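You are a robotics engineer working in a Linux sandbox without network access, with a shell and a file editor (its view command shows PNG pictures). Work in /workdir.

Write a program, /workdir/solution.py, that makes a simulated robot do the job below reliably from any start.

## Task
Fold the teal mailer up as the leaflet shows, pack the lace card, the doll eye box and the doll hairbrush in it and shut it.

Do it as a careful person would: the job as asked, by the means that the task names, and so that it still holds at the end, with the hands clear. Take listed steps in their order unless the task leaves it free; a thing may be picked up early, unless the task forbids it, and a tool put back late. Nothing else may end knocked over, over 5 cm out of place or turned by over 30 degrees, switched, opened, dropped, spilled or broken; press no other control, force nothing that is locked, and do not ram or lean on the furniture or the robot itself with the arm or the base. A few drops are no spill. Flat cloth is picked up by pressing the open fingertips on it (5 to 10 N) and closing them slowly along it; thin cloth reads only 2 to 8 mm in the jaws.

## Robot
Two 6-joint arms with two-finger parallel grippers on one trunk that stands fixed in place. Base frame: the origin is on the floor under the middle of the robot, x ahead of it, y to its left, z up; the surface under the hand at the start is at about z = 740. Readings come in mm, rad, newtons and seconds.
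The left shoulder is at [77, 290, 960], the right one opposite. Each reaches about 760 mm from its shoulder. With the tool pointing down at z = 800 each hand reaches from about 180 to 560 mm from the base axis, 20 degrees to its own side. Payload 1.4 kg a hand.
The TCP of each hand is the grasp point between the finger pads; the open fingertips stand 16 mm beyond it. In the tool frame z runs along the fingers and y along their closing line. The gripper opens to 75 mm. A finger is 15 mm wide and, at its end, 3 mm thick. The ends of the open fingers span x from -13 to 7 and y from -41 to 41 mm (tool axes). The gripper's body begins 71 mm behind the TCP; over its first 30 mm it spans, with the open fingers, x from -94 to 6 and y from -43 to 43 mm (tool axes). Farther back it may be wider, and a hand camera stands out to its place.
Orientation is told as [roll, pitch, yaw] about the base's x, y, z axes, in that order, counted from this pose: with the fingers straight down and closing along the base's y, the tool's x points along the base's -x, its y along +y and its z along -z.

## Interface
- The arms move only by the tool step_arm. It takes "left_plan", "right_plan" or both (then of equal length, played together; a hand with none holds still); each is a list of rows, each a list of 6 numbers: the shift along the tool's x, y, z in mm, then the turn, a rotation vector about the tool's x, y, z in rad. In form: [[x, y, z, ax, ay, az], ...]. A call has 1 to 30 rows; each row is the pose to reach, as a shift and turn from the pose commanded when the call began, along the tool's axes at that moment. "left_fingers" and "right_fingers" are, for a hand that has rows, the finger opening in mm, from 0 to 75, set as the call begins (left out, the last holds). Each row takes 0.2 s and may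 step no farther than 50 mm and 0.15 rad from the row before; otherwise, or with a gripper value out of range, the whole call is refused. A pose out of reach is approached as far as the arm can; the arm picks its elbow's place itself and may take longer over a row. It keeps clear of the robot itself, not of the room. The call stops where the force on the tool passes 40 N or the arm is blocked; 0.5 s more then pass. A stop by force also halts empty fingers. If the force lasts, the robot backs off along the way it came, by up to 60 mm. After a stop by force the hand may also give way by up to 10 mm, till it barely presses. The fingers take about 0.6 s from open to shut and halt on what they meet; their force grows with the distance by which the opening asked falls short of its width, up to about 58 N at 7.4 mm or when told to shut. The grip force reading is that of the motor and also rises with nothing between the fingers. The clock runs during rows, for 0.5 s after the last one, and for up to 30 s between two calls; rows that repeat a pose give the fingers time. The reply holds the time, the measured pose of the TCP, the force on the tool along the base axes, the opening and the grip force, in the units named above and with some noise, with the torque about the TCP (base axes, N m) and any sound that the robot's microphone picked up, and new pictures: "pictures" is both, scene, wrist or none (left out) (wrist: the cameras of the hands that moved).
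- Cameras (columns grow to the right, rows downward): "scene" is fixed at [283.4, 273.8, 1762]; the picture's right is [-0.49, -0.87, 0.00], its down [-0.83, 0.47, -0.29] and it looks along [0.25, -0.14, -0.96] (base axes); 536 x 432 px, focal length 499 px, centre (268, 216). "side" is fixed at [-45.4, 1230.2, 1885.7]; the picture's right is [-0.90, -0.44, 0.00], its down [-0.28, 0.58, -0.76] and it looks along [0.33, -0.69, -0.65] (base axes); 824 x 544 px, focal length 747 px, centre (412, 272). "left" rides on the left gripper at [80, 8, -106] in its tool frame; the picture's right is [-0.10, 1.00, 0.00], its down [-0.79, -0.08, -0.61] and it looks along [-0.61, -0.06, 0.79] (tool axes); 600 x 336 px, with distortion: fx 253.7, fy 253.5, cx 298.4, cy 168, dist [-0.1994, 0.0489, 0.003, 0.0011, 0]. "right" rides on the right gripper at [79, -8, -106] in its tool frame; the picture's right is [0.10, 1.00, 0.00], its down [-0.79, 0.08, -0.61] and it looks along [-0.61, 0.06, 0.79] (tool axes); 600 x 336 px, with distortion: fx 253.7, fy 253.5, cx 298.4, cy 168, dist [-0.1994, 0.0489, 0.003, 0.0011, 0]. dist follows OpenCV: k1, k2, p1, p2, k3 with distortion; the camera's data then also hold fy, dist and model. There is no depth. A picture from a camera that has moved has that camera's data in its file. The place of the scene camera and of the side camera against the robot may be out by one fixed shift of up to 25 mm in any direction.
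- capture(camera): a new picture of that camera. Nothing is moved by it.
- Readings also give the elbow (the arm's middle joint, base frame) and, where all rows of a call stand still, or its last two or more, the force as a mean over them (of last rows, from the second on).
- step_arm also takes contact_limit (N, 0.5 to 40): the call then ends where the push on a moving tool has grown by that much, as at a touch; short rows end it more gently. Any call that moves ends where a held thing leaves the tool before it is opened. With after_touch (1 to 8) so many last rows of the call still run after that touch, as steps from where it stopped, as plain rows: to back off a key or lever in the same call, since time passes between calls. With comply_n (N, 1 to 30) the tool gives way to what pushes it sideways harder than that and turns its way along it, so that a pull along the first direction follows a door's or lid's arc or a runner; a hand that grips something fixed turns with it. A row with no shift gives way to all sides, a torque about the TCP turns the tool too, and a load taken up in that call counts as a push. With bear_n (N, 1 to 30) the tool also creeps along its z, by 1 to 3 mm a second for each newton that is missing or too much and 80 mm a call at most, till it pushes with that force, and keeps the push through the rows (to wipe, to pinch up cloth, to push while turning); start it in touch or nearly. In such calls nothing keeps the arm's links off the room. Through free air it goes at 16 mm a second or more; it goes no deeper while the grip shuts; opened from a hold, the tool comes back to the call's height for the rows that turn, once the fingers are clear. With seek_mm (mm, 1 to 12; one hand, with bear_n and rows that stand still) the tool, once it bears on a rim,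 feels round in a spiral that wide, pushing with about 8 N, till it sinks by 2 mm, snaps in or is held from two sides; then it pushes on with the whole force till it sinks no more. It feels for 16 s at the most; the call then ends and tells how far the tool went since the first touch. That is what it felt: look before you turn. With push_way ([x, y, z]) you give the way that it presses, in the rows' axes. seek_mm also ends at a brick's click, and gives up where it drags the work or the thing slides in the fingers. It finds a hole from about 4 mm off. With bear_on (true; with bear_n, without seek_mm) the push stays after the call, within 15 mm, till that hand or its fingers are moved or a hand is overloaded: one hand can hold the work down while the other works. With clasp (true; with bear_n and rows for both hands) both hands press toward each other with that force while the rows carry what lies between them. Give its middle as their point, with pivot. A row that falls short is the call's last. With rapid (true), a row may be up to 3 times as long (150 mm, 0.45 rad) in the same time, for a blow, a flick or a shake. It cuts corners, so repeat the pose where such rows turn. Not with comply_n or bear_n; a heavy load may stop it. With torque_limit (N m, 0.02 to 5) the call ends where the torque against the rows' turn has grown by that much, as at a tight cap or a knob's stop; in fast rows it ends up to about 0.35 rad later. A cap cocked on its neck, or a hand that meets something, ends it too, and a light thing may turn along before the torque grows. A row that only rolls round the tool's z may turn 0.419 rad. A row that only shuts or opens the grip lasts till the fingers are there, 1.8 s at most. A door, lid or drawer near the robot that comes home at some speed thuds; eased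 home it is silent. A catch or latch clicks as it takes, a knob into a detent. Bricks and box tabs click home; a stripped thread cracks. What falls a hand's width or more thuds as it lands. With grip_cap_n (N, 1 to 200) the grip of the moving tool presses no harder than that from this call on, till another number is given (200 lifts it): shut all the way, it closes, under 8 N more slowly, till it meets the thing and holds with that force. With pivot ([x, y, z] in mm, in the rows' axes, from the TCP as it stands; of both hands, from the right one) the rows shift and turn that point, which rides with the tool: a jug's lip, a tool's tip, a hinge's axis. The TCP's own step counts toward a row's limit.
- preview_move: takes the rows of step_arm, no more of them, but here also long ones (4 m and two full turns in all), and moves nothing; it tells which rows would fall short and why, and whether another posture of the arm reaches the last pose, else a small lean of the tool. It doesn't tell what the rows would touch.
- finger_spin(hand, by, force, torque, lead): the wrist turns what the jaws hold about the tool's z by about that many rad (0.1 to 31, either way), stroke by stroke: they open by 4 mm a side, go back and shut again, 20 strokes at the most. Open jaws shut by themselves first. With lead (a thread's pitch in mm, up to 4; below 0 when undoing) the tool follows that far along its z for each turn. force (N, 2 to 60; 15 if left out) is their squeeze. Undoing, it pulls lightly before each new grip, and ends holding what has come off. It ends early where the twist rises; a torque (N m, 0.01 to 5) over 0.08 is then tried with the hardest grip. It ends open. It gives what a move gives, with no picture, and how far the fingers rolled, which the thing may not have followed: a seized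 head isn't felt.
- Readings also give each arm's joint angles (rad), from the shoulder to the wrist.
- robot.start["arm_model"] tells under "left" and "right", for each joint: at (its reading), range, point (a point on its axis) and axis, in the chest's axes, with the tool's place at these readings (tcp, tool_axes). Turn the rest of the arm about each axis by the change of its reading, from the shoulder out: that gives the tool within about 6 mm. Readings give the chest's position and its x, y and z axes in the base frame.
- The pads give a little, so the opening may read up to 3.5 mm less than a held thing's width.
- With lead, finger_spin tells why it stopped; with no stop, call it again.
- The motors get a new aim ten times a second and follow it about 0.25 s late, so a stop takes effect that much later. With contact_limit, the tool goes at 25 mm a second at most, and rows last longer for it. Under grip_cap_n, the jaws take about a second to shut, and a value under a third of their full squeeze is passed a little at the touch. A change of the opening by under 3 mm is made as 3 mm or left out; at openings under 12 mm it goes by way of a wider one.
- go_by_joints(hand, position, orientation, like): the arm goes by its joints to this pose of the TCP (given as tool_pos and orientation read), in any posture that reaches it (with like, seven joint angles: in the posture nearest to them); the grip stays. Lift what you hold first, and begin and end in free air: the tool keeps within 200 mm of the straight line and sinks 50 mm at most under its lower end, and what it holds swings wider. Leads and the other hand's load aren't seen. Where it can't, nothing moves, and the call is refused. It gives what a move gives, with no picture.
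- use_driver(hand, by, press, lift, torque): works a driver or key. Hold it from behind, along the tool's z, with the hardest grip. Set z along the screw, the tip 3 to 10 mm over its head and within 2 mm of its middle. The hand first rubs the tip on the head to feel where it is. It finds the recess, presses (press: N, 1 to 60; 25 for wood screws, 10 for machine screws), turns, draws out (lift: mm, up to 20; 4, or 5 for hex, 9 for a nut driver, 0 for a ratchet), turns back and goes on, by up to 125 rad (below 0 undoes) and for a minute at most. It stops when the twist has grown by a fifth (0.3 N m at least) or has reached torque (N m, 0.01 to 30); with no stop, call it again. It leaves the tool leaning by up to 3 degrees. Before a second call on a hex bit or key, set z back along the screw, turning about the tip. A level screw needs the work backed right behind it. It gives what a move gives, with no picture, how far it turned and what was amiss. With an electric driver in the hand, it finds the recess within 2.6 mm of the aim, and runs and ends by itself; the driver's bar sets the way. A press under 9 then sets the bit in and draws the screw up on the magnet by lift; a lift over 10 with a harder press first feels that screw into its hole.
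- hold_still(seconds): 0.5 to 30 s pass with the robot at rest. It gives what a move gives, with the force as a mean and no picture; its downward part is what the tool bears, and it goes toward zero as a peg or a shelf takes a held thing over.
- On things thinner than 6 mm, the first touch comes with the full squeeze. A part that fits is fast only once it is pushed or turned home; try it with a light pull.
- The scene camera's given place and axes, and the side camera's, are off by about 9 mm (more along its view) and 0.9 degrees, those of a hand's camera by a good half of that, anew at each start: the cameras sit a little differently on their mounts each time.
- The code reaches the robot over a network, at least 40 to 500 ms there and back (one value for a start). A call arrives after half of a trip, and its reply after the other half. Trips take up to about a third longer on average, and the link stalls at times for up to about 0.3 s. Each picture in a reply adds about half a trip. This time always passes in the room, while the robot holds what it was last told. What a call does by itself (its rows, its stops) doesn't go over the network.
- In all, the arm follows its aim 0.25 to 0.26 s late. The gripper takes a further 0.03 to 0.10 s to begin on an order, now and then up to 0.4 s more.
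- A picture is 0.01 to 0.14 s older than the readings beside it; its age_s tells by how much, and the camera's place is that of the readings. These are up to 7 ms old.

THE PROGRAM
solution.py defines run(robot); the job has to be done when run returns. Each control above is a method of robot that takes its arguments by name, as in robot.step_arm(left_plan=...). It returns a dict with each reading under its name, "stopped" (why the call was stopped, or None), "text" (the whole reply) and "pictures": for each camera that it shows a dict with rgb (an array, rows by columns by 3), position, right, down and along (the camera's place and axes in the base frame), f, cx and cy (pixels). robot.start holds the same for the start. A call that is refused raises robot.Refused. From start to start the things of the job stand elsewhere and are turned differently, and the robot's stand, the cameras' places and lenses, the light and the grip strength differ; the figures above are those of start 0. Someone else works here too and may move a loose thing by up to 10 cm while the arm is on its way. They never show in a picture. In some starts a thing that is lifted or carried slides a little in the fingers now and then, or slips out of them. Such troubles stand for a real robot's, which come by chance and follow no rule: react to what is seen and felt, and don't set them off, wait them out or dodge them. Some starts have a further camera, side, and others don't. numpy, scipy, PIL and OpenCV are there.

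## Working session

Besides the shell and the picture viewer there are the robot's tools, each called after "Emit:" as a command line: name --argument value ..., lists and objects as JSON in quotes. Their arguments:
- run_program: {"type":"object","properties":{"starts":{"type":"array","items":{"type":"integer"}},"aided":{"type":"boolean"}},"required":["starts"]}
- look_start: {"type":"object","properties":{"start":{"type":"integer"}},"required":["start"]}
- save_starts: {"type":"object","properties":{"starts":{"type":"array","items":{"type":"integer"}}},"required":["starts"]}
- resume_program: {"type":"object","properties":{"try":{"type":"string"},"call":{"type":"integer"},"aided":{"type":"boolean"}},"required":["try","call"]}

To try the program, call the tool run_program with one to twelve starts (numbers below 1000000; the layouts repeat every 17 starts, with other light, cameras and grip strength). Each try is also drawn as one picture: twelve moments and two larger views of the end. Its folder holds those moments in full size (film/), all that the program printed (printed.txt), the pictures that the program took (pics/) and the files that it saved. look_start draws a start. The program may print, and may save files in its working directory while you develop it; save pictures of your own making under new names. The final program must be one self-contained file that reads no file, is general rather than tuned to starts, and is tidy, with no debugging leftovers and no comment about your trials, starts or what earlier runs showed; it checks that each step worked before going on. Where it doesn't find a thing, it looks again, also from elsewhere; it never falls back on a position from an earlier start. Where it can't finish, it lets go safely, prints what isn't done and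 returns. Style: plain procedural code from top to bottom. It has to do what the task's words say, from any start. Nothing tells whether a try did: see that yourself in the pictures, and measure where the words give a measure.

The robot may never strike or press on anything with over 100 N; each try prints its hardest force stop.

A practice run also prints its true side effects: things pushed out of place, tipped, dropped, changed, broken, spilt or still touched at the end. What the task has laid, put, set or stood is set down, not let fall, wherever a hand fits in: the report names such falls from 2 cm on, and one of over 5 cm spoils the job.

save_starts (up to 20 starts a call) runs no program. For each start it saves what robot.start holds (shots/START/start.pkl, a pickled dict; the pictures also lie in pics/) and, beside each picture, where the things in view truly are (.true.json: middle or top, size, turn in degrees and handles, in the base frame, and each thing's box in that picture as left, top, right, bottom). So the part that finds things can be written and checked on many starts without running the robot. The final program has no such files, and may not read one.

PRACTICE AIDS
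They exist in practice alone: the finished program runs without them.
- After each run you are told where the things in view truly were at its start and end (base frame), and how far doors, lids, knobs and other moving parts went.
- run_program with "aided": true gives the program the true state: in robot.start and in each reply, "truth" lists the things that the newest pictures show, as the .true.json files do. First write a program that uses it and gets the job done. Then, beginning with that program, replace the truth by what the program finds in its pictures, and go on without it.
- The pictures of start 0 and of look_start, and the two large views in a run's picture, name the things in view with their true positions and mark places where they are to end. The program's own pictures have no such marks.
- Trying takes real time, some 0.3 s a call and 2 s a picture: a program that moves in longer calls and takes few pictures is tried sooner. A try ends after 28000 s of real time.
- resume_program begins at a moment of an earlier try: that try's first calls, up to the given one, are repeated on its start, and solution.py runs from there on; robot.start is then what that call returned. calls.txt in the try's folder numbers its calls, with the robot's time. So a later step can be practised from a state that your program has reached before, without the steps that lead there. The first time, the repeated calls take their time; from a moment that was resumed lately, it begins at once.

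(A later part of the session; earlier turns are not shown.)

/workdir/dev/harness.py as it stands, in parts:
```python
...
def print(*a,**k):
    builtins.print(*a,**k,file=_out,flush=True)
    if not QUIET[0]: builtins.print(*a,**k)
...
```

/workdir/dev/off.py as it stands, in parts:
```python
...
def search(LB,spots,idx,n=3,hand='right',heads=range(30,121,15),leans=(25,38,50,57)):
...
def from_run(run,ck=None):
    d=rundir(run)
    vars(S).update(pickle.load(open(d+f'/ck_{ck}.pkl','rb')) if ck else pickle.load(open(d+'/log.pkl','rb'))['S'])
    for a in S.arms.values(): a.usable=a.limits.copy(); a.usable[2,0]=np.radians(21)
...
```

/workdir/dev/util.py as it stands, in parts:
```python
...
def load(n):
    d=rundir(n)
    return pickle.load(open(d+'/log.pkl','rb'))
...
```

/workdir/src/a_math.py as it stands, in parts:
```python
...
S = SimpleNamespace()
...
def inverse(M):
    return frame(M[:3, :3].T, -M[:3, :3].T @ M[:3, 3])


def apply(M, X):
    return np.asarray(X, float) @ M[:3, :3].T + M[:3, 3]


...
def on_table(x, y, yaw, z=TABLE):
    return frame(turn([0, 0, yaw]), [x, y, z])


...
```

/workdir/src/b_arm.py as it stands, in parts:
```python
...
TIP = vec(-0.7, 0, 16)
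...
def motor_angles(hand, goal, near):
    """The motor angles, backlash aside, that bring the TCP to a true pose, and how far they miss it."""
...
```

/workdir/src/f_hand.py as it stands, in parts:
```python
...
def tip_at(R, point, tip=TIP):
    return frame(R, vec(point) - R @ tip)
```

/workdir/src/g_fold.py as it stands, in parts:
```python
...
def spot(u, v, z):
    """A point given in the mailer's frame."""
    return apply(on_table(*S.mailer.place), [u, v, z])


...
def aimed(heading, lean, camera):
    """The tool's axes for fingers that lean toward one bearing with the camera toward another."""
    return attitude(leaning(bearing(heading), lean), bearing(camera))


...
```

```bash
cd /workdir && cat dev/off.py && cat dev/show.py && cat dev/lg.py && head -20 runs/091_start10/out.txt && cat runs/091_start13/calls.txt | tail -8 && ls runs/091_start13 runs/091_start13/pics | head -50
```

```text
# offline access to the program's code
import sys; sys.path.insert(0,'/workdir/dev')
from util import rundir,load,wr,grid,proj,rect
import pickle,glob,copy,time
for _f in sorted(glob.glob('/workdir/src/*.py')): exec(compile(open(_f).read(),_f,'exec'))
np.set_printoptions(precision=1, suppress=True, linewidth=200)
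FINGERTIP = HAND_BALLS[:, 2] > -10; S.caution=0
def nominal():
    d=pickle.load(open('/workdir/shots/0/start.pkl','rb'))
    S.stand=np.zeros(6); S.arms={h:make_arm(d,h) for h in HANDS}; S.obstacles=[]; S.reply=d; S.things={}
    for h in HANDS: S.arms[h].q=posture(h,PARKED[h]); S.arms[h].goal=PARKED[h]
def check(hand,pose,opening,angles=None,label='',skip=(),mate=None):
    """prints reach margin and clearances of a pose"""
    if angles: S.mailer.angles.update(angles)
    arm=S.arms[hand]; q=posture(hand,pose)
    if q is None: print(label,'UNREACHABLE',pose[:3,3],pose[:3,2]*10); return None
    arm.q=q; arm.opening=opening; m,r=arm_balls(hand,q,opening); n=len(HAND_BALLS); body=np.r_[~FINGERTIP,np.ones(len(r)-n,bool)]
    g=panel_gaps(vec(list(panel_poses(S.mailer).values())),m[body],r[body]).min(1); names=list(PANELS)
    o=[i for i in np.argsort(g) if names[i] not in skip][:2]
    mm,mr=arm_balls(other(hand),S.arms[other(hand)].q,S.arms[other(hand)].opening)
    mg=np.minimum(q-arm.limits[:,0],arm.limits[:,1]-q)
    print(label,'q',np.degrees(q).round().astype(int),'lim %d'%np.degrees(mg.min()),'table %d'%(m[body,2]-r[body]-TABLE).min(),'plat %d'%box_gaps(PLATFORM,m[:-3],r[:-3]).min(),'mate %d'%(cdist(m,mm)-r[:,None]-mr).min(),' '.join('%s %d'%(names[i],g[i]) for i in o),'ymin %d'%(m[:n+3,1]-r[:n+3]).min() if hand=='right' else '')
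    return q
def held(name,angles,point,pointing,side):
    m=SimpleNamespace(place=S.mailer.place,angles={**S.mailer.angles,**angles})
    return panel_poses(m)[name]@frame(attitude(vec(pointing),vec(side)),point)
def stats(hand,pose,opening):
    arm=S.arms[hand]; q=posture(hand,pose)
    if q is None: return None
    m,r=arm_balls(hand,q,opening); n=len(HAND_BALLS); body=np.r_[HAND_BALLS[:,2]<-35,np.ones(len(r)-n,bool)]
    return np.degrees(np.minimum(q-arm.limits[:,0],arm.limits[:,1]-q).min()),(m[body,2]-r[body]-TABLE).min(),box_gaps(PLATFORM,m[:-3],r[:-3]).min()
def search(LB,spots,idx,n=3,hand='right',heads=range(30,121,15),leans=(25,38,50,57)):
  for u,v in spots:
    res=[]
    for hd in heads:
     for lean in leans:
      for c in range(0,360,30):
        pose=resting(aimed(hd,lean,c),spot(u,v,CARD)); st=stats(hand,pose,0)
        if st is None or st[0]<15 or st[1]<12 or st[2]<35: continue
        m,r=arm_balls(hand,posture(hand,pose),0); keep=np.r_[~FINGERTIP,np.ones(len(r)-len(FINGERTIP),bool)]
        g=min(panel_gaps(P,m[keep],r[keep])[idx].min() for P,_ in LB); g2=min((cdist(m,lm)-r[:,None]-lr).min() for _,(lm,lr) in LB)
        res.append((int(min(g,g2-5)),u,v,hd,lean,c,np.round(st),int(g),int(g2)))
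    res.sort(key=lambda r:-r[0]); [print(r) for r in res[:n]]
def shot(hand,pose,op=0): return (vec(list(panel_poses(S.mailer).values())),arm_balls(hand,posture(hand,pose),op))
def gaps(shots,skip={}):
    """shots: list of (angles, {hand:(pose,opening)}); returns dict of worst gaps"""
    out={}
    def put(k,v): out[k]=min(out.get(k,999),v)
    names=list(PANELS)
    for ang,hands in shots:
        P=vec(list(panel_poses(SimpleNamespace(place=S.mailer.place,angles={**S.mailer.angles,**ang})).values())); B={}
        G={}
        for h,(pose,op,*push) in hands.items():
            arm=S.arms[h]; key=(h,pose.tobytes(),op)
            if key not in CACHE:
                q=posture(h,pose); CACHE[key]=None if q is None else (q,arm_balls(h,q,op))
                if q is not None: arm.q=q
            if CACHE[key] is None: put(h+' reach',-99); continue
            q,(m,r)=CACHE[key]; B[h]=(m,r); n=len(HAND_BALLS); aim=q
            if push:
                M,ax,pt=forward(arm,q); aim=q+np.cross(ax,apply(M,TIP)-pt)@push[0]/1000/STIFFNESS
                ma,ra=arm_balls(h,aim,op); put(h+' plat aim',box_gaps(PLATFORM,ma[:-3],ra[:-3]).min()-20); put(h+' lim aim',np.degrees(np.minimum(aim-arm.limits[:,0],arm.limits[:,1]-aim).min())+5)
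            G[h]=guarded_balls(h,aim)
            put(h+' lim',np.degrees(np.minimum(q-arm.limits[:,0],arm.limits[:,1]-q).min()))
            body=np.r_[HAND_BALLS[:,2]<-35,np.ones(len(r)-n,bool)]
            put(h+' table',(m[body,2]-r[body]-TABLE).min()); put(h+' plat',box_gaps(PLATFORM,m[:-3],r[:-3]).min()-20)
            for k,b in OBST.items(): put(h+' '+k,box_gaps(b,m,r).min()-8)
            g=panel_gaps(P,m,r)
            for i,nm in enumerate(names): put(h+':'+nm,(g[i][body].min()+5 if nm in skip.get(h,()) else g[i].min()))
        if len(B)==2: put('guard',balls_gap(G['left'],G['right'])+5); put('mate',(cdist(B['left'][0],B['right'][0])-B['left'][1][:,None]-B['right'][1]).min())
    return out
CACHE={}; OBST={}
def worst(g,n=5): return ' '.join('%s %d;'%(k,v) for k,v in sorted(g.items(),key=lambda kv:kv[1])[:n])
def climb(f,x,step,n=300,seed=0,lo=None,hi=None):
    rnd=np.random.default_rng(seed); x=vec(x); step=vec(step)
    def sc(x):
        v=vec(list(f(x).values())); return -4*np.log(np.exp(-np.clip(v,-99,200)/4).sum())
    b=sc(x)
    for i in range(n):
        y=x+step*rnd.normal(size=len(x))*(rnd.random(len(x))<.4)*(1-.7*i/n)
        if lo is not None: y=np.clip(y,lo,hi)
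        s=sc(y)
        if s>b: x,b=y,s
    CACHE.clear(); return x,b

def dev_view(v):
    v=copy.copy(v); return develop(v,[arm_balls(h,v.qs[h],v.openings[h]) for h in HANDS])
def tname(k): return k.replace(' wall top',' top').replace(' wall','').replace('lid wing','wing').replace('tuck flap','tuck')
def overlay(v,cam=None,mailer=None,s=2,reach=1.5):
    cam=v.camera if cam is None else cam; mailer=mailer or S.mailer
    im=(255*(v.picture['rgb']/255)**.8*(.7+.3*v.free[...,None])).astype(np.uint8); im=cv2.resize(im,None,fx=s,fy=s,interpolation=cv2.INTER_CUBIC)
    for nm,P in panel_poses(mailer).items():
        o=PANELS[nm].outline; Q=np.vstack([np.linspace(a,b,8) for a,b in zip(o,np.roll(o,-1,0))]); Q=apply(P,np.c_[Q,np.full(len(Q),CARD/2)])
        if (unit(Q-cam[:3,3])@cam[:3,2]).min()>.4: cv2.polylines(im,[np.round((project(v.picture,cam,Q)+.5)*s-.5).astype(np.int32)],True,(255,0,255),1)
    r=find_rims(v,cam,mailer,reach)
    for p,t in zip(r.seen,r.trust): cv2.circle(im,np.round((p+.5)*s-.5).astype(int).tolist(),1,(255,255,0) if t==1 else (255,0,0),-1)
    return im[::-1,::-1] if v.name in HANDS else im
def shot_truth(s):
    import json
    T={}
    for f in glob.glob(f'/workdir/shots/{s}/pics/*.true.json'):
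        dd=json.load(open(f)); dd=dd if isinstance(dd,list) else dd.get('things',dd)
        for t in dd: T[t['name']]=t
    return T
STATIONS=[(525,-258),(425,-208),(475,-208),(475,-208),(475,-408),(475,-358),(425,-258),(475,-258),(475,-258),(525,-308),(475,-208),(525,-308),(525,-408),(425,-208),(425,-208),(425,-308),(425,-358)]
def layout(s):
    nominal(); T=shot_truth(s); S.station=vec(STATIONS[s]); m=T['teal mailer']
    S.obstacles=[(vec(lo)+(*S.station,TABLE),vec(hi)+(*S.station,TABLE),r) for lo,hi,r in FURNITURE]
    S.mailer=make_mailer(m['centre'][0]-3.5,m['centre'][1]+4,np.radians(m['yaw']+90))
    S.things={k:vec(*T[k]['centre'][:2],np.radians(T[k]['yaw'])) for k in LOOKS}
    for h in HANDS: S.arms[h].aim=S.arms[h].q
BOXED=dict(front=88,back=88,**{f'{s} {n}':90 for s in SIDES for n in ('outer','top','inner','front ear','back ear')},**{'left wing':27})
def from_run(run,ck=None):
    d=rundir(run)
    vars(S).update(pickle.load(open(d+f'/ck_{ck}.pkl','rb')) if ck else pickle.load(open(d+'/log.pkl','rb'))['S'])
    for a in S.arms.values(): a.usable=a.limits.copy(); a.usable[2,0]=np.radians(21)
def at_call(run,n):
    e=[e for e in load(run)['log'] if e['n']==n][0]
    for h in HANDS: a=S.arms[h]; a.q=e['q'][h]; a.aim=e['aim'][h]; a.opening=e['r'][h+'_grip_width']
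def why(hand,q,opening=0):
    m,r=arm_balls(hand,q,opening); mate=S.arms[other(hand)]; g=panel_gaps(vec(list(panel_poses(S.mailer).values())),m,r).min(1)
    d={'table':(m[:,2]-TABLE-r).min(),**dict(zip(PANELS,g)),**{n:(cdist(thing_balls(n,p),m)-r).min()-THING_BALL for n,p in S.things.items()},'mate':balls_gap((m,r),arm_balls(other(hand),mate.q,mate.opening))-10,
       'guard':balls_gap(guarded_balls(hand,q),guarded_balls(other(hand),mate.aim))+10,'plat':box_gaps(PLATFORM,m[:-3],r[:-3]).min()-15,**{f'obst{i}':box_gaps(b,m,r).min() for i,b in enumerate(S.obstacles)}}
    return worst(d,5)
import sys; sys.path.insert(0,'/workdir/dev')
from util import *
if __name__=='__main__':
    # show.py run cols scale crop(x0,y0,x1,y1|-) n | lo-hi[:cam] ...
    V=load(sys.argv[1])['views']; cols=int(sys.argv[2]); sc=float(sys.argv[3]); crop=sys.argv[4]; ims=[]
    for a in sys.argv[5:]:
        r=a.split(':'); lo,hi=map(int,(r[0].split('-')*2)[:2])
        for v in V:
            if lo<=v.n<=hi and (len(r)<2 or v.name in r[1]):
                im=v.picture['rgb']
                if v.name in('left','right'): im=im[::-1,::-1]
                if crop!='-': x0,y0,x1,y1=map(int,crop.split(',')); im=im[y0:y1,x0:x1]
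                im=cv2.resize(im,None,fx=sc,fy=sc,interpolation=cv2.INTER_CUBIC if sc>1 else cv2.INTER_AREA); im=(255*(im/255)**.8).astype(np.uint8)
                cv2.putText(im,f'{v.n} {v.name}',(3,14),0,.5,(255,255,0),1); ims.append(im)
    wr('a',grid(ims,cols))
# lg.py run hand lo hi [ck]: tip in the mailer's frame (of checkpoint ck), error, force
exec(open('/workdir/dev/off.py').read())
L=load(sys.argv[1]); h=sys.argv[2]; lo,hi=int(sys.argv[3]),int(sys.argv[4]); B=np.eye(4); B[2,3]=-740
if len(sys.argv)>5:
    r,c=sys.argv[5].split(':'); from_run(r,c); B=inverse(on_table(*S.mailer.place))
I=lambda x:' '.join('%d'%round(v) for v in x)
for e in L['log']:
    if lo<=e['n']<=hi and e['name']!='capture':
        t=apply(B@e['true'][h],TIP); g=apply(B@e['goal'][h],TIP); r=e['r']
        print(e['n'],'tip',I(t),'| err',I(t-g),'| rot %d'%np.degrees(np.linalg.norm(rotvec_of(e['true'][h][:3,:3].T@e['goal'][h][:3,:3]))),'| F',I(r[h+'_contact_force']),'| w',r[h+'_grip_width'],(r['stopped'] or '')[:60],'CLICK'*r['text'].count('click'))
  find card:s76(1 -0 -1) card:r40(186 -82 29) card:r56(213 -115 -63)  box:s72(-1 -1 0)  box:r84(0 0 -2)  box:r85(-0 -3 0) rush:s89(0 -0 1) rush:r76(-8 -43 175) rush:r94(0 -2 1)
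ready 24 station 478 -205 ck 97
  pick[106] c0.0 p29 t0 w43 card:r70(-2 -2 1)
clear_way t231 (413 213 21) off 1 -1 -0 s98  ck 120
  find card:l65(-22 282 -45) card:r24(171 494 44) card:s35(-18 495 17)  box:l82(-1 0 3)  box:r24(215 241 -4)  box:s73(-1 -1 -2) rush:l92(0 -5 -1) rush:r16(130 180 -5) rush:s89(0 -0 1)
  pick[126] c1.5 p36 t165 w13 rush:r89(0 2 -1)
clear_way t280 (413 213 21) off 1 -1 -0 s98  ck 142
  find card:l57(36 -8 59) card:r24(172 487 48) card:s35(-19 496 17)  box:l83(3 -1 13)  box:r26(216 244 -2)  box:s72(-1 -1 -2) rush:l90(-0 -5 -3) rush:r16(113 220 70) rush:s90(-0 -0 -1)
slide_bla t328 (388 126 4) off -0 -1 1 s96  ck 160
slide_bla t364 (376 110 -0) off 0 -1 -0 s96  ck 178
fold t402 (376 109 -0) off 0 -1 -0 s97 Rinner=18/19 ck 199
fold t437 (376 109 -0) off 1 -1 -0 s97 front=16/17 ck 219
fold t477 (376 110 -0) off 0 -1 -0 s97 Linner=22/24 ck 240
fold t516 (375 108 -0) off -0 -1 -0 s96 Lwing=0/0 ck 261
fold t556 (372 104 -0) off 0 -1 -0 s97 Lwing=0/0 ck 282
  pick[292] c0.0 p36 t180 w14 rush:r88(2 1 -1)
clear_way t607 (373 104 -0) off 1 -1 -0 s97  ck 309
  find card:l63(1 0 1) card:r24(172 510 48) card:s37(-46 493 15)  box:l87(-1 -0 0)  box:r21(221 265 88)  box:s74(-1 -1 -2) rush:l91(0 -3 -3) rush:r14(108 236 -117) rush:s91(0 0 0)
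slide_bla t647 (381 115 0) off 1 -1 0 s97  ck 327
fold t683 (377 112 1) off 1 -1 -0 s96 Lwing=1/0 ck 345
52 80.3 s hold_still
53 80.5 s capture
54 82.7 s step_arm
55 84.4 s step_arm
56 85.7 s hold_still
57 85.8 s capture
58 87.5 s step_arm
59 90.3 s step_arm
runs/091_start13:
calls.txt
film
film.png
log.pkl
out.txt
pics
printed.txt
solution.py

runs/091_start13/pics:
000_left.json
000_left.png
000_right.json
000_right.png
000_scene.json
000_scene.png
000_side.json
000_side.png
006_scene.json
006_scene.png
010_left.json
010_left.png
014_left.json
014_left.png
018_left.json
018_left.png
022_left.json
022_left.png
027_left.json
027_left.png
031_left.json
031_left.png
036_left.json
036_left.png
039_left.json
039_left.png
044_left.json
044_left.png
048_left.json
048_left.png
053_left.json
053_left.png
056_left.json
056_left.png
062_right.json
062_right.png
066_right.json
066_right.png
071_right.json
```

```bash
cd /workdir && python3 dev/lg.py 91.10 left 241 261 91.10:240; python3 dev/lg.py 91.11 left 201 220 91.11:200; cat > tmp/u1.py <<'E'
exec(open('/workdir/dev/off.py').read())
from_run('91.11',220)
print(S.mailer.place, np.degrees(S.arms['left'].limits).T)
R = aimed(-75, 60, 180)
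for p in [(178,165,30),(178,160,6),(180,125,5),(182,98,5)]:
    pose=tip_at(R,spot(*p)); q,miss=motor_angles('left',pose,S.arms['left'].q); print(p,np.degrees(q),miss)
print(S.arms['left'].errors[:6]*57.3, S.arms['left'].errors[18:21], S.stand)
E
python3 tmp/u1.py
```

```text
241 tip 204 118 33 | err -1 -1 0 | rot 0 | F -4 0 1 | w 68.9  
243 tip 203 120 9 | err -2 1 -3 | rot 0 | F -1 -1 2 | w 68.9  
244 tip 202 120 9 | err -3 0 -2 | rot 0 | F -3 0 1 | w 68.9  
245 tip 205 119 10 | err 0 0 -1 | rot 0 | F 0 0 -1 | w 68.9  
246 tip 206 119 12 | err 1 0 1 | rot 0 | F 2 0 -2 | w 68.9  
247 tip 205 120 12 | err 0 0 0 | rot 0 | F 0 1 -2 | w 68.9  
248 tip 200 121 1 | err -5 1 -4 | rot 1 | F 0 0 12 | w 68.9  
249 tip 200 125 3 | err -5 5 -2 | rot 1 | F -1 2 8 | w 49.8  
250 tip 198 98 2 | err -7 -2 -33 | rot 5 | F -4 5 9 | w 0.0  
251 tip 193 106 5 | err -12 -5 -21 | rot 3 | F 5 -3 1 | w 0.0  
252 tip 202 118 26 | err -3 7 0 | rot 1 | F 0 2 5 | w 74.8  
253 tip 188 97 46 | err 0 0 0 | rot 0 | F 3 -1 0 | w 75.0  
254 tip 88 154 154 | err 128 -6 -76 | rot 49 | F 5 -3 0 | w 75.0  
255 tip -44 161 230 | err -3 1 0 | rot 0 | F 4 -2 2 | w 0.0  
256 tip -44 161 230 | err -3 1 0 | rot 0 | F 3 -1 1 | w 0.0  
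257 tip -44 161 230 | err -3 1 0 | rot 0 | F 2 -1 1 | w 0.0  
261 tip -44 161 230 | err -3 1 0 | rot 0 | F 2 -1 1 | w 0.0  
201 tip 202 120 32 | err -3 1 -1 | rot 0 | F -4 1 2 | w 69.1  
203 tip 203 118 10 | err -2 -2 -1 | rot 0 | F 0 1 2 | w 69.1  
204 tip 204 119 10 | err -1 -1 -1 | rot 0 | F -1 0 0 | w 69.1  
205 tip 204 119 10 | err -1 -1 -1 | rot 0 | F -2 0 0 | w 69.1  
206 tip 205 119 11 | err 0 0 0 | rot 0 | F 0 -1 -1 | w 69.1  
207 tip 202 122 3 | err -3 2 -3 | rot 0 | F -1 1 13 | w 69.1  
208 tip 203 121 3 | err -2 2 -2 | rot 0 | F -1 1 10 | w 62.6  
209 tip 204 100 28 | err -1 1 -6 | rot 1 | F -4 4 14 | w 59.7  
210 tip 204 111 23 | err -1 0 -3 | rot 0 | F 3 -2 6 | w 59.7  
211 tip 205 115 27 | err 0 4 1 | rot 0 | F 4 -1 7 | w 74.0  
212 tip 185 98 43 | err -2 1 -4 | rot 0 | F 5 -1 -1 | w 74.5  
213 tip 77 158 157 | err 123 -1 -73 | rot 44 | F 0 -1 0 | w 74.5  
214 tip -48 159 233 | err -2 0 3 | rot 0 | F 2 -1 1 | w 0.0  
215 tip -48 159 233 | err -2 0 3 | rot 0 | F 2 -2 0 | w 0.0  
216 tip -48 159 233 | err -2 0 3 | rot 0 | F 3 -1 0 | w 0.0  
220 tip -48 159 233 | err -2 1 3 | rot 0 | F 4 -1 1 | w 0.0  
[380.8 108.1  -0. ] [[-148.  -88.    2.  -88.    2. -118.]
 [ 173.  118.  175.   88.  178.  118.]]
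(178, 165, 30) [-15.   93.8  10.   78.2  25.9 -11.1] 40.0202431971877
(178, 160, 6) [-14.5  94.9  13.3  73.   25.9 -10.1] 27.503976415706255
(180, 125, 5) [-10.8  82.6  39.2  53.4  26.   -3. ] 0.0009295952170587893
(182, 98, 5) [-7.9 78.9 47.1 44.1 26.3  2.7] 0.0028528084076688003
[ 0.7  0.2  0.1 -1.1  4.   1.4] [-8.1 -3.8  2.1] [-0.  -0.  -0.1 -0.  -0.   0. ]
```

```bash
cd /workdir && cat src/c_mailer.py | head -70; python3 dev/lg.py 91.10 left 262 272 91.10:261;  python3 dev/lg.py 91.10 left 328 336 91.10:327; python3 dev/lg.py 91.10 left 346 357 91.10:345
```

```text
# ---------------------------------------------------------------- the mailer's model
# The mailer's frame lies on the table under the middle of its floor: u runs to the lid, v to the left.

CARD = 2.8
HALF_DEPTH, HALF_WIDTH, WALL = 61.5, 98.0, 73.0
SIDES = {"left": 1, "right": -1}


def make_panels():
    """Each panel as it lies in the flat blank: its parent, a point on its crease, its way from there, its outline."""
    def both(half):
        return half + [(u, -v) for u, v in half[::-1]]

    ear = [(62.8, 94.5), (131.7, 94.5), (129.5, 127), (115.8, 151.5), (68, 151.5), (63.5, 149)]
    rows = [("floor", None, (0, 0), (1, 0), both([(-61.5, 98), (61.5, 98)])),
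            ("front", "floor", (-61.5, 0), (-1, 0), both([(-61.5, 94.5), (-133.8, 94.5), (-133.8, 11), (-127, 8), (-123, 2)])),
            ("back", "floor", (61.5, 0), (1, 0), both([(61.5, 94.5), (134.5, 94.5)])),
            ("lid", "back", (134.5, 0), (1, 0), both([(134.5, 87), (253, 87)])),
            ("tuck", "lid", (253, 0), (1, 0), both([(253, 81.8), (300.4, 81.6), (312.5, 76.1), (318.8, 64.2)]))]
    sided = [("front ear", "front", 94.5, [(-u, v) for u, v in ear]), ("back ear", "back", 94.5, ear),
             ("wing", "lid", 87, [(135.5, 87), (246, 87), (223.7, 149.9), (186.8, 149.9), (169.8, 138.1), (153.1, 123.1), (142, 107.4)]),
             ("outer", "floor", 98, [(-62.3, 98), (62.3, 98), (62.3, 171), (-62.3, 171)]),
             ("top", "{} outer", 171, [(-58.5, 171), (58.5, 171), (58.2, 178), (-58.2, 178)]),
             ("inner", "{} top", 178, [(-58.2, 178), (58.2, 178), (55.2, 248.2), (-55.2, 248.2)])]
    for side, s in SIDES.items():
        rows += [(f"{side} {name}", parent.format(side), (0, s * crease), (0, s), [(u, s * v) for u, v in outline])
                 for name, parent, crease, outline in sided]
    panels = {}
    for name, parent, crease, way, outline in rows:
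        outline = vec(outline)
        if cv2.contourArea(outline.astype(np.float32), True) < 0:
            outline = outline[::-1]
        panels[name] = SimpleNamespace(parent=parent, crease=vec(*crease, CARD / 2), axis=np.cross([*way, 0], UP), outline=outline)
    return panels


PANELS = make_panels()
FOLDS = list(PANELS)[1:]


def make_mailer(x, y, yaw):
    return SimpleNamespace(place=vec(x, y, yaw), angles=dict.fromkeys(FOLDS, 0.0))


def panel_poses(mailer):
    """For each panel, the pose that takes its points in the flat blank to the world. Angles are in degrees."""
    poses = {"floor": on_table(*mailer.place)}
    for name in FOLDS:
        panel = PANELS[name]
        R = turn(panel.axis * np.radians(mailer.angles[name]))
        poses[name] = poses[panel.parent] @ frame(R, panel.crease - R @ panel.crease)
    return poses


def inside(outline, points):
    a, b = outline, np.roll(outline, -1, 0)
    x, y = points[:, :1], points[:, 1:2]
    crossing = (a[:, 1] > y) != (b[:, 1] > y)
    return (crossing & (x < a[:, 0] + (y - a[:, 1]) * (b[:, 0] - a[:, 0]) / (b[:, 1] - a[:, 1] + 1e-12))).sum(1) % 2 == 1


def make_rims():
    """Points along the panels' outlines: (panel's number, place, outward normal, whether the card is cut there)."""
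    rows = []
    for number, panel in enumerate(PANELS.values()):
        for a, b in zip(panel.outline, np.roll(panel.outline, -1, 0)):
            length, (du, dv) = np.linalg.norm(b - a), unit(b - a)
            if length > 10:
                rows += [(number, *(a + (b - a) * t / length), 0, dv, -du, 0) for t in np.linspace(3, length - 3, int(length / 5))]
    rows = vec(rows)
262 tip 204 119 33 | err -1 -1 0 | rot 0 | F -4 0 0 | w 69.2  
264 tip 202 120 9 | err -3 0 -2 | rot 0 | F 0 0 1 | w 69.2  
265 tip 202 120 9 | err -3 1 -2 | rot 0 | F -3 1 1 | w 69.2  
266 tip 206 120 12 | err 1 0 1 | rot 0 | F -4 1 1 | w 69.2  
267 tip 205 118 10 | err 0 -2 -1 | rot 0 | F 3 0 1 | w 69.2  
268 tip 202 119 8 | err -3 0 -3 | rot 0 | F 1 0 -3 | w 69.2  
269 tip 201 121 1 | err -4 1 -4 | rot 1 | F -1 1 12 | w 69.4  
270 tip 200 125 3 | err -5 5 -3 | rot 1 | F 1 2 8 | w 50.4  
271 tip 199 99 2 | err -6 -1 -32 | rot 5 | F -3 6 9 | w 0.0  
272 tip 192 108 5 | err -13 -3 -21 | rot 3 | F 2 -2 3 | w 0.0  
328 tip 208 118 36 | err 3 -1 3 | rot 0 | F 0 0 1 | w 68.9  
330 tip 202 120 10 | err -3 1 -1 | rot 0 | F 0 0 2 | w 68.9  
331 tip 205 120 11 | err 0 0 0 | rot 0 | F -3 0 1 | w 68.9  
332 tip 201 121 2 | err -4 1 -4 | rot 0 | F -1 0 12 | w 68.9  
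333 tip 200 125 3 | err -5 6 -2 | rot 1 | F 2 0 8 | w 47.6  
334 tip 199 101 3 | err -6 1 -32 | rot 4 | F 0 4 9 | w 0.0  
335 tip 193 106 6 | err -12 -5 -20 | rot 3 | F 5 -3 3 | w 0.0  
336 tip 201 122 26 | err -4 11 0 | rot 1 | F 0 1 6 | w 74.2  
346 tip 204 118 34 | err -1 -2 0 | rot 0 | F -4 2 0 | w 69.2  
348 tip 202 118 9 | err -3 -1 -2 | rot 0 | F -1 -1 3 | w 69.2  
349 tip 203 121 9 | err -2 2 -3 | rot 0 | F -5 0 2 | w 69.2  
350 tip 206 122 11 | err 1 2 0 | rot 0 | F -2 0 -1 | w 69.2  
351 tip 204 121 10 | err -1 1 -1 | rot 0 | F 1 0 0 | w 69.2  
352 tip 204 118 11 | err -1 -1 0 | rot 0 | F 1 0 -2 | w 69.2  
353 tip 201 119 1 | err -4 0 -4 | rot 0 | F 0 0 11 | w 68.9  
354 tip 200 126 3 | err -5 7 -2 | rot 1 | F 1 2 8 | w 45.6  
355 tip 197 102 2 | err -8 2 -32 | rot 4 | F -2 4 8 | w 0.0  
356 tip 192 107 5 | err -13 -4 -21 | rot 3 | F 6 -5 1 | w 0.0  
357 tip 202 120 27 | err -3 9 1 | rot 1 | F 0 2 5 | w 74.5  
```

```bash
cd /workdir && python3 dev/show.py 91.10 2 1 - 242:left 263:left 329:left 347:left
```

```text
(no output)
```

View /workdir/tmp/a.png

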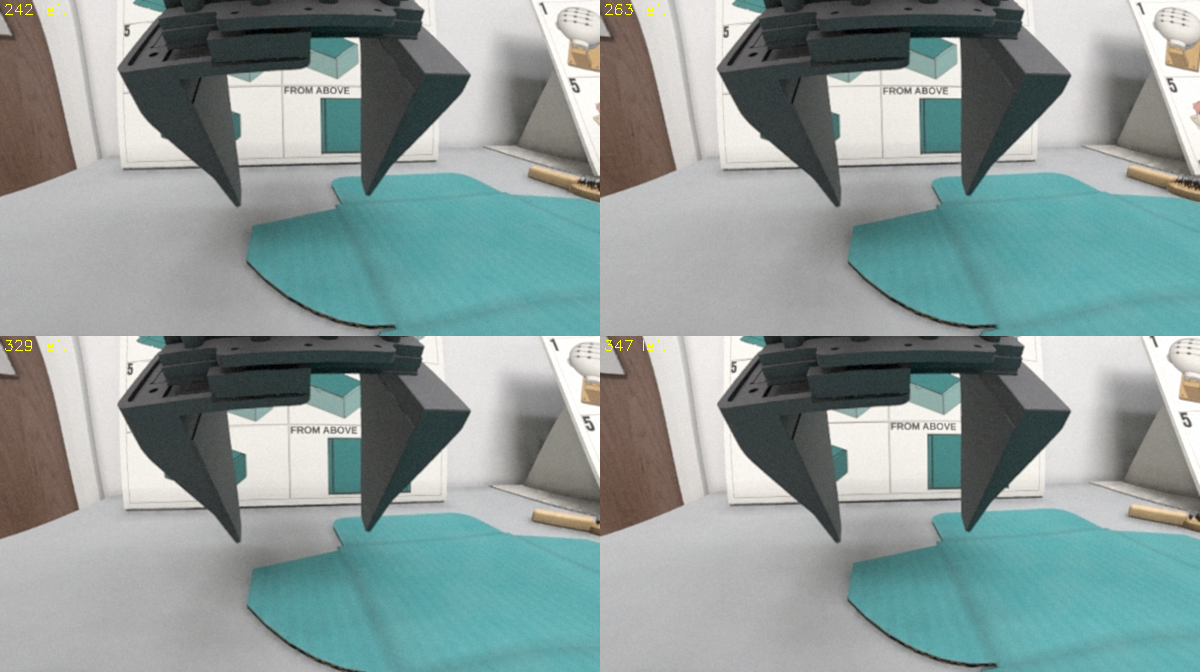

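```bash
cd /workdir && cat > tmp/u2.py <<'E'
exec(open('/workdir/dev/off.py').read())
import os,re
I=lambda x:' '.join('%.1f'%v for v in x)
for d in sorted(glob.glob('/workdir/runs/08[0-9]_start*')+glob.glob('/workdir/runs/09[0-9]_start*')):
    if not os.path.exists(d+'/out.txt'): continue
    lines=open(d+'/out.txt').read().split('\n'); L=None; prev=None
    for l in lines:
        m=re.search(r'ck (\d+)',l)
        if not m: continue
        ck=int(m.group(1)); k=re.match(r'fold t\d+ .* s[\d,]+ (Rinner|front|Linner|Lwing)=(-?\d+)',l)
        if k and prev and ck-prev<27 and int(k.group(2))<45:
            if L is None: L=pickle.load(open(d+'/log.pkl','rb'))['log']
            St=pickle.load(open(d+f'/ck_{prev}.pkl','rb')); B=inverse(on_table(*St['mailer'].place)); h='right' if k.group(1)=='Rinner' else 'left'
            E=[e for e in L if prev<e['n']<=ck and e['name']=='step_arm']
            i=[j for j,e in enumerate(E) if e['r'][h+'_contact_force'][2]>7]
            if i:
                a,b,c=E[i[0]:i[0]+3]; t=lambda e:apply(B@e['true'][h],TIP)
                print(os.path.basename(d),k.group(1),k.group(2),'tip',I(t(a)),'d',I(t(b)-t(a)),'w',a['r'][h+'_grip_width'],b['r'][h+'_grip_width'],c['r'][h+'_grip_width'],'g',b['r'][h+'_grip_force'],'roll %.1f'%np.degrees(np.arcsin(a['true'][h][2,1])))
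        prev=ck
E
python3 tmp/u2.py | sort -k2,2 -s
```

```text
084_start3 Linner 22 tip -0.5 215.8 -0.0 d 0.2 -0.6 0.5 w 74.9 69.2 66.3 g 10.4 roll -2.0
084_start4 Linner 23 tip -1.3 214.4 -0.2 d 0.2 -0.4 0.4 w 74.9 70.6 67.3 g 7.0 roll -2.3
084_start6 Linner 23 tip -0.3 214.6 -0.8 d 0.4 1.4 0.9 w 74.8 65.3 65.1 g 8.1 roll -2.1
084_start7 Linner 22 tip -1.8 215.3 -1.1 d 0.3 0.1 0.9 w 74.6 65.9 63.7 g 6.2 roll -2.1
084_start8 Linner 20 tip -1.2 215.8 -0.9 d -0.2 -0.6 0.6 w 74.5 68.2 65.3 g 6.2 roll -1.9
086_start0 Linner 22 tip 0.6 215.0 -0.3 d -0.1 -0.4 0.3 w 74.9 70.6 65.2 g 5.9 roll -2.1
086_start1 Linner 20 tip -2.1 214.8 0.2 d 0.1 -0.7 -0.3 w 75.0 70.8 65.1 g 6.4 roll -2.1
086_start2 Linner 23 tip 0.3 215.7 -0.2 d 0.2 -0.9 0.7 w 74.8 67.3 65.7 g 6.3 roll -1.9
086_start3 Linner 22 tip -1.1 215.5 -0.0 d 0.4 -0.4 0.3 w 74.6 70.2 67.3 g 5.5 roll -2.0
086_start5 Linner 19 tip -0.5 214.9 0.4 d 0.0 -0.3 0.3 w 74.9 70.6 65.9 g 6.2 roll -2.0
086_start8 Linner 18 tip -1.9 214.8 -0.5 d -0.1 -0.5 -0.3 w 74.9 70.7 64.3 g 6.9 roll -2.0
091_start10 Linner 22 tip -1.6 215.3 -0.5 d 0.4 -0.9 0.5 w 75.0 70.3 65.0 g 5.4 roll -2.0
091_start11 Linner 22 tip 1.7 215.4 0.9 d -0.1 -0.7 -0.2 w 74.8 69.7 66.7 g 10.5 roll -1.9
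091_start12 Linner 23 tip -1.9 214.2 -0.9 d 0.0 1.3 1.1 w 74.9 65.9 63.8 g 6.0 roll -2.3
091_start14 Linner 22 tip -1.2 214.1 -0.5 d 0.6 0.2 0.5 w 74.5 68.5 66.5 g 5.5 roll -2.1
091_start9 Linner 22 tip -2.8 215.1 -0.7 d 0.1 -0.1 1.0 w 74.9 68.0 65.9 g 7.2 roll -2.0
084_start3 Lwing 28 tip 202.9 121.2 2.3 d -0.2 -0.1 0.4 w 69.4 62.9 59.5 g 6.9 roll -2.1
084_start4 Lwing 28 tip 200.4 120.0 1.6 d 0.3 2.8 0.5 w 69.0 57.8 55.4 g 5.9 roll -2.2
084_start6 Lwing 21 tip 202.0 121.8 0.5 d 0.1 1.9 1.7 w 69.5 52.9 48.5 g 6.3 roll -1.8
084_start7 Lwing 21 tip 200.3 121.4 0.2 d -1.3 3.4 1.5 w 68.8 51.5 49.3 g 5.5 roll -1.9
084_start8 Lwing 25 tip 201.7 120.4 0.3 d -1.9 2.4 1.0 w 69.5 53.8 53.6 g 6.8 roll -1.8
086_start0 Lwing 27 tip 201.3 120.8 1.4 d -0.7 2.2 0.4 w 69.1 55.4 53.3 g 5.9 roll -1.9
086_start1 Lwing 28 tip 201.7 120.6 2.0 d -0.1 2.0 0.8 w 69.0 58.2 55.5 g 5.4 roll -1.9
086_start2 Lwing 24 tip 201.2 120.6 1.1 d -0.2 2.9 1.2 w 69.3 53.9 51.9 g 5.4 roll -1.8
086_start3 Lwing 29 tip 201.8 121.1 1.9 d 0.9 -0.0 0.9 w 69.2 62.9 57.5 g 6.9 roll -2.1
086_start5 Lwing 13 tip 201.8 119.3 1.8 d -0.1 6.2 1.3 w 68.8 49.6 43.2 g 5.8 roll -1.9
086_start8 Lwing 28 tip 202.0 120.8 1.1 d -0.6 0.1 0.8 w 69.3 61.9 59.0 g 7.3 roll -1.9
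091_start10 Lwing 0 tip 200.2 120.8 1.4 d -0.3 4.1 1.7 w 68.9 49.8 0.0 g 5.4 roll -2.1
091_start10 Lwing 0 tip 201.4 121.1 1.3 d -1.3 3.7 1.3 w 69.4 50.4 0.0 g 6.3 roll -2.1
091_start10 Lwing 1 tip 201.4 120.6 1.6 d -0.9 4.7 1.5 w 68.9 47.6 0.0 g 7.0 roll -2.1
091_start10 Lwing 0 tip 200.6 119.2 1.4 d -0.6 7.1 2.0 w 68.9 45.6 0.0 g 8.9 roll -2.1
091_start11 Lwing 28 tip 202.3 121.5 2.8 d 0.6 -0.4 0.6 w 69.1 62.6 59.7 g 6.0 roll -1.8
091_start12 Lwing 27 tip 200.7 120.8 1.0 d 0.8 0.5 1.4 w 68.5 60.0 57.6 g 5.9 roll -2.1
091_start14 Lwing 28 tip 202.8 120.1 1.1 d -0.3 1.5 0.5 w 68.5 58.2 56.4 g 8.9 roll -2.0
091_start9 Lwing 21 tip 200.4 120.6 0.7 d -0.0 2.8 2.4 w 69.2 52.6 49.8 g 5.8 roll -2.0
084_start3 Rinner 16 tip -1.3 -216.7 2.6 d -0.2 0.5 0.2 w 74.6 64.2 64.2 g 5.5 roll 1.2
084_start4 Rinner 19 tip -3.2 -216.3 1.2 d -0.2 -1.4 0.6 w 74.9 65.3 65.3 g 6.4 roll 1.5
084_start6 Rinner 17 tip -3.9 -216.4 1.2 d -0.2 0.1 0.7 w 75.0 68.3 65.8 g 8.4 roll 1.6
084_start7 Rinner 18 tip -3.9 -215.8 1.0 d -0.4 -0.6 1.0 w 74.9 65.6 65.3 g 7.4 roll 1.7
084_start8 Rinner 13 tip -2.2 -215.8 1.1 d -0.7 -1.5 0.2 w 75.1 63.9 63.5 g 8.3 roll 1.7
086_start0 Rinner 15 tip -3.3 -216.5 2.9 d 0.0 -1.0 0.4 w 74.9 64.8 64.8 g 6.4 roll 1.4
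086_start1 Rinner 14 tip -0.8 -214.6 2.5 d 0.5 -2.8 0.4 w 74.1 64.5 64.2 g 8.1 roll 1.8
086_start2 Rinner 15 tip -5.2 -216.1 0.3 d -0.3 -1.8 0.7 w 74.8 62.1 61.9 g 6.4 roll 1.5
086_start3 Rinner 16 tip -1.0 -216.6 2.1 d -0.2 -1.1 0.4 w 74.6 65.5 63.7 g 5.8 roll 1.5
086_start5 Rinner 13 tip -3.0 -215.9 2.0 d 0.5 -2.3 0.8 w 74.4 61.8 61.8 g 7.9 roll 1.7
086_start8 Rinner 19 tip -2.7 -217.2 2.4 d -0.1 0.4 0.3 w 74.9 68.8 66.4 g 6.8 roll 1.6
091_start10 Rinner 18 tip -1.3 -216.7 2.5 d -0.4 -0.2 0.2 w 75.0 68.3 65.5 g 5.7 roll 1.6
091_start11 Rinner 15 tip -3.5 -216.4 1.7 d -0.3 -0.2 0.4 w 74.8 68.9 66.4 g 6.5 roll 1.4
091_start12 Rinner 17 tip -3.0 -215.8 1.6 d -0.3 -1.5 0.7 w 74.9 65.0 65.0 g 7.4 roll 1.8
091_start14 Rinner 16 tip -3.7 -217.5 2.4 d -0.0 0.4 0.3 w 74.8 64.4 64.2 g 7.3 roll 1.4
091_start9 Rinner 12 tip -4.0 -214.5 1.5 d -0.1 -3.4 0.7 w 74.7 62.5 62.1 g 7.3 roll 1.9
084_start3 front 16 tip -103.4 50.2 0.9 d 2.7 -0.1 -0.7 w 74.6 67.1 67.1 g 6.7 roll 1.1
084_start4 front 14 tip -102.4 50.8 0.3 d 1.8 -0.0 -0.0 w 74.9 69.6 56.1 g 5.9 roll 1.4
084_start6 front 16 tip -102.9 51.7 0.2 d 0.9 -0.3 -0.1 w 74.8 65.1 65.1 g 8.0 roll 1.1
084_start7 front 17 tip -104.1 51.4 0.2 d 1.8 -0.2 -0.3 w 74.6 64.6 64.6 g 6.6 roll 1.1
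084_start8 front 15 tip -100.8 49.9 -0.2 d 0.8 0.8 0.1 w 74.9 67.9 65.9 g 5.6 roll 1.5
086_start0 front 16 tip -102.6 51.7 0.7 d 1.1 -0.4 -0.1 w 74.9 65.2 65.2 g 9.5 roll 1.3
086_start1 front 16 tip -102.4 50.5 0.9 d 0.1 -0.1 -0.1 w 75.0 64.8 64.8 g 9.8 roll 1.3
086_start2 front 16 tip -102.0 49.7 0.2 d 1.1 -0.2 -0.1 w 74.5 67.2 65.4 g 5.8 roll 1.5
086_start3 front 16 tip -103.6 51.9 0.7 d 3.0 -0.3 -0.5 w 74.9 67.3 67.3 g 8.6 roll 1.1
086_start5 front 16 tip -102.1 50.7 1.0 d 1.1 -0.0 -0.3 w 74.9 65.4 65.3 g 10.2 roll 1.5
086_start8 front 17 tip -102.4 50.9 0.6 d 2.2 -0.3 -0.2 w 74.9 67.3 67.1 g 9.0 roll 1.3
091_start10 front 16 tip -103.3 50.3 0.6 d 2.3 -0.1 -0.3 w 74.8 66.9 66.9 g 7.8 roll 1.1
091_start11 front 18 tip -101.2 48.9 1.4 d 1.4 0.4 -0.2 w 74.2 67.2 66.2 g 5.8 roll 1.6
091_start12 front 17 tip -101.9 50.1 -0.1 d 2.8 0.0 0.1 w 74.6 67.5 67.4 g 6.4 roll 1.4
091_start14 front 16 tip -103.1 52.0 0.3 d 0.6 -0.1 -0.0 w 75.0 65.5 65.5 g 9.5 roll 1.3
091_start9 front 16 tip -102.9 50.6 0.7 d 2.9 -0.1 -0.3 w 74.9 67.8 67.6 g 8.8 roll 1.1
```

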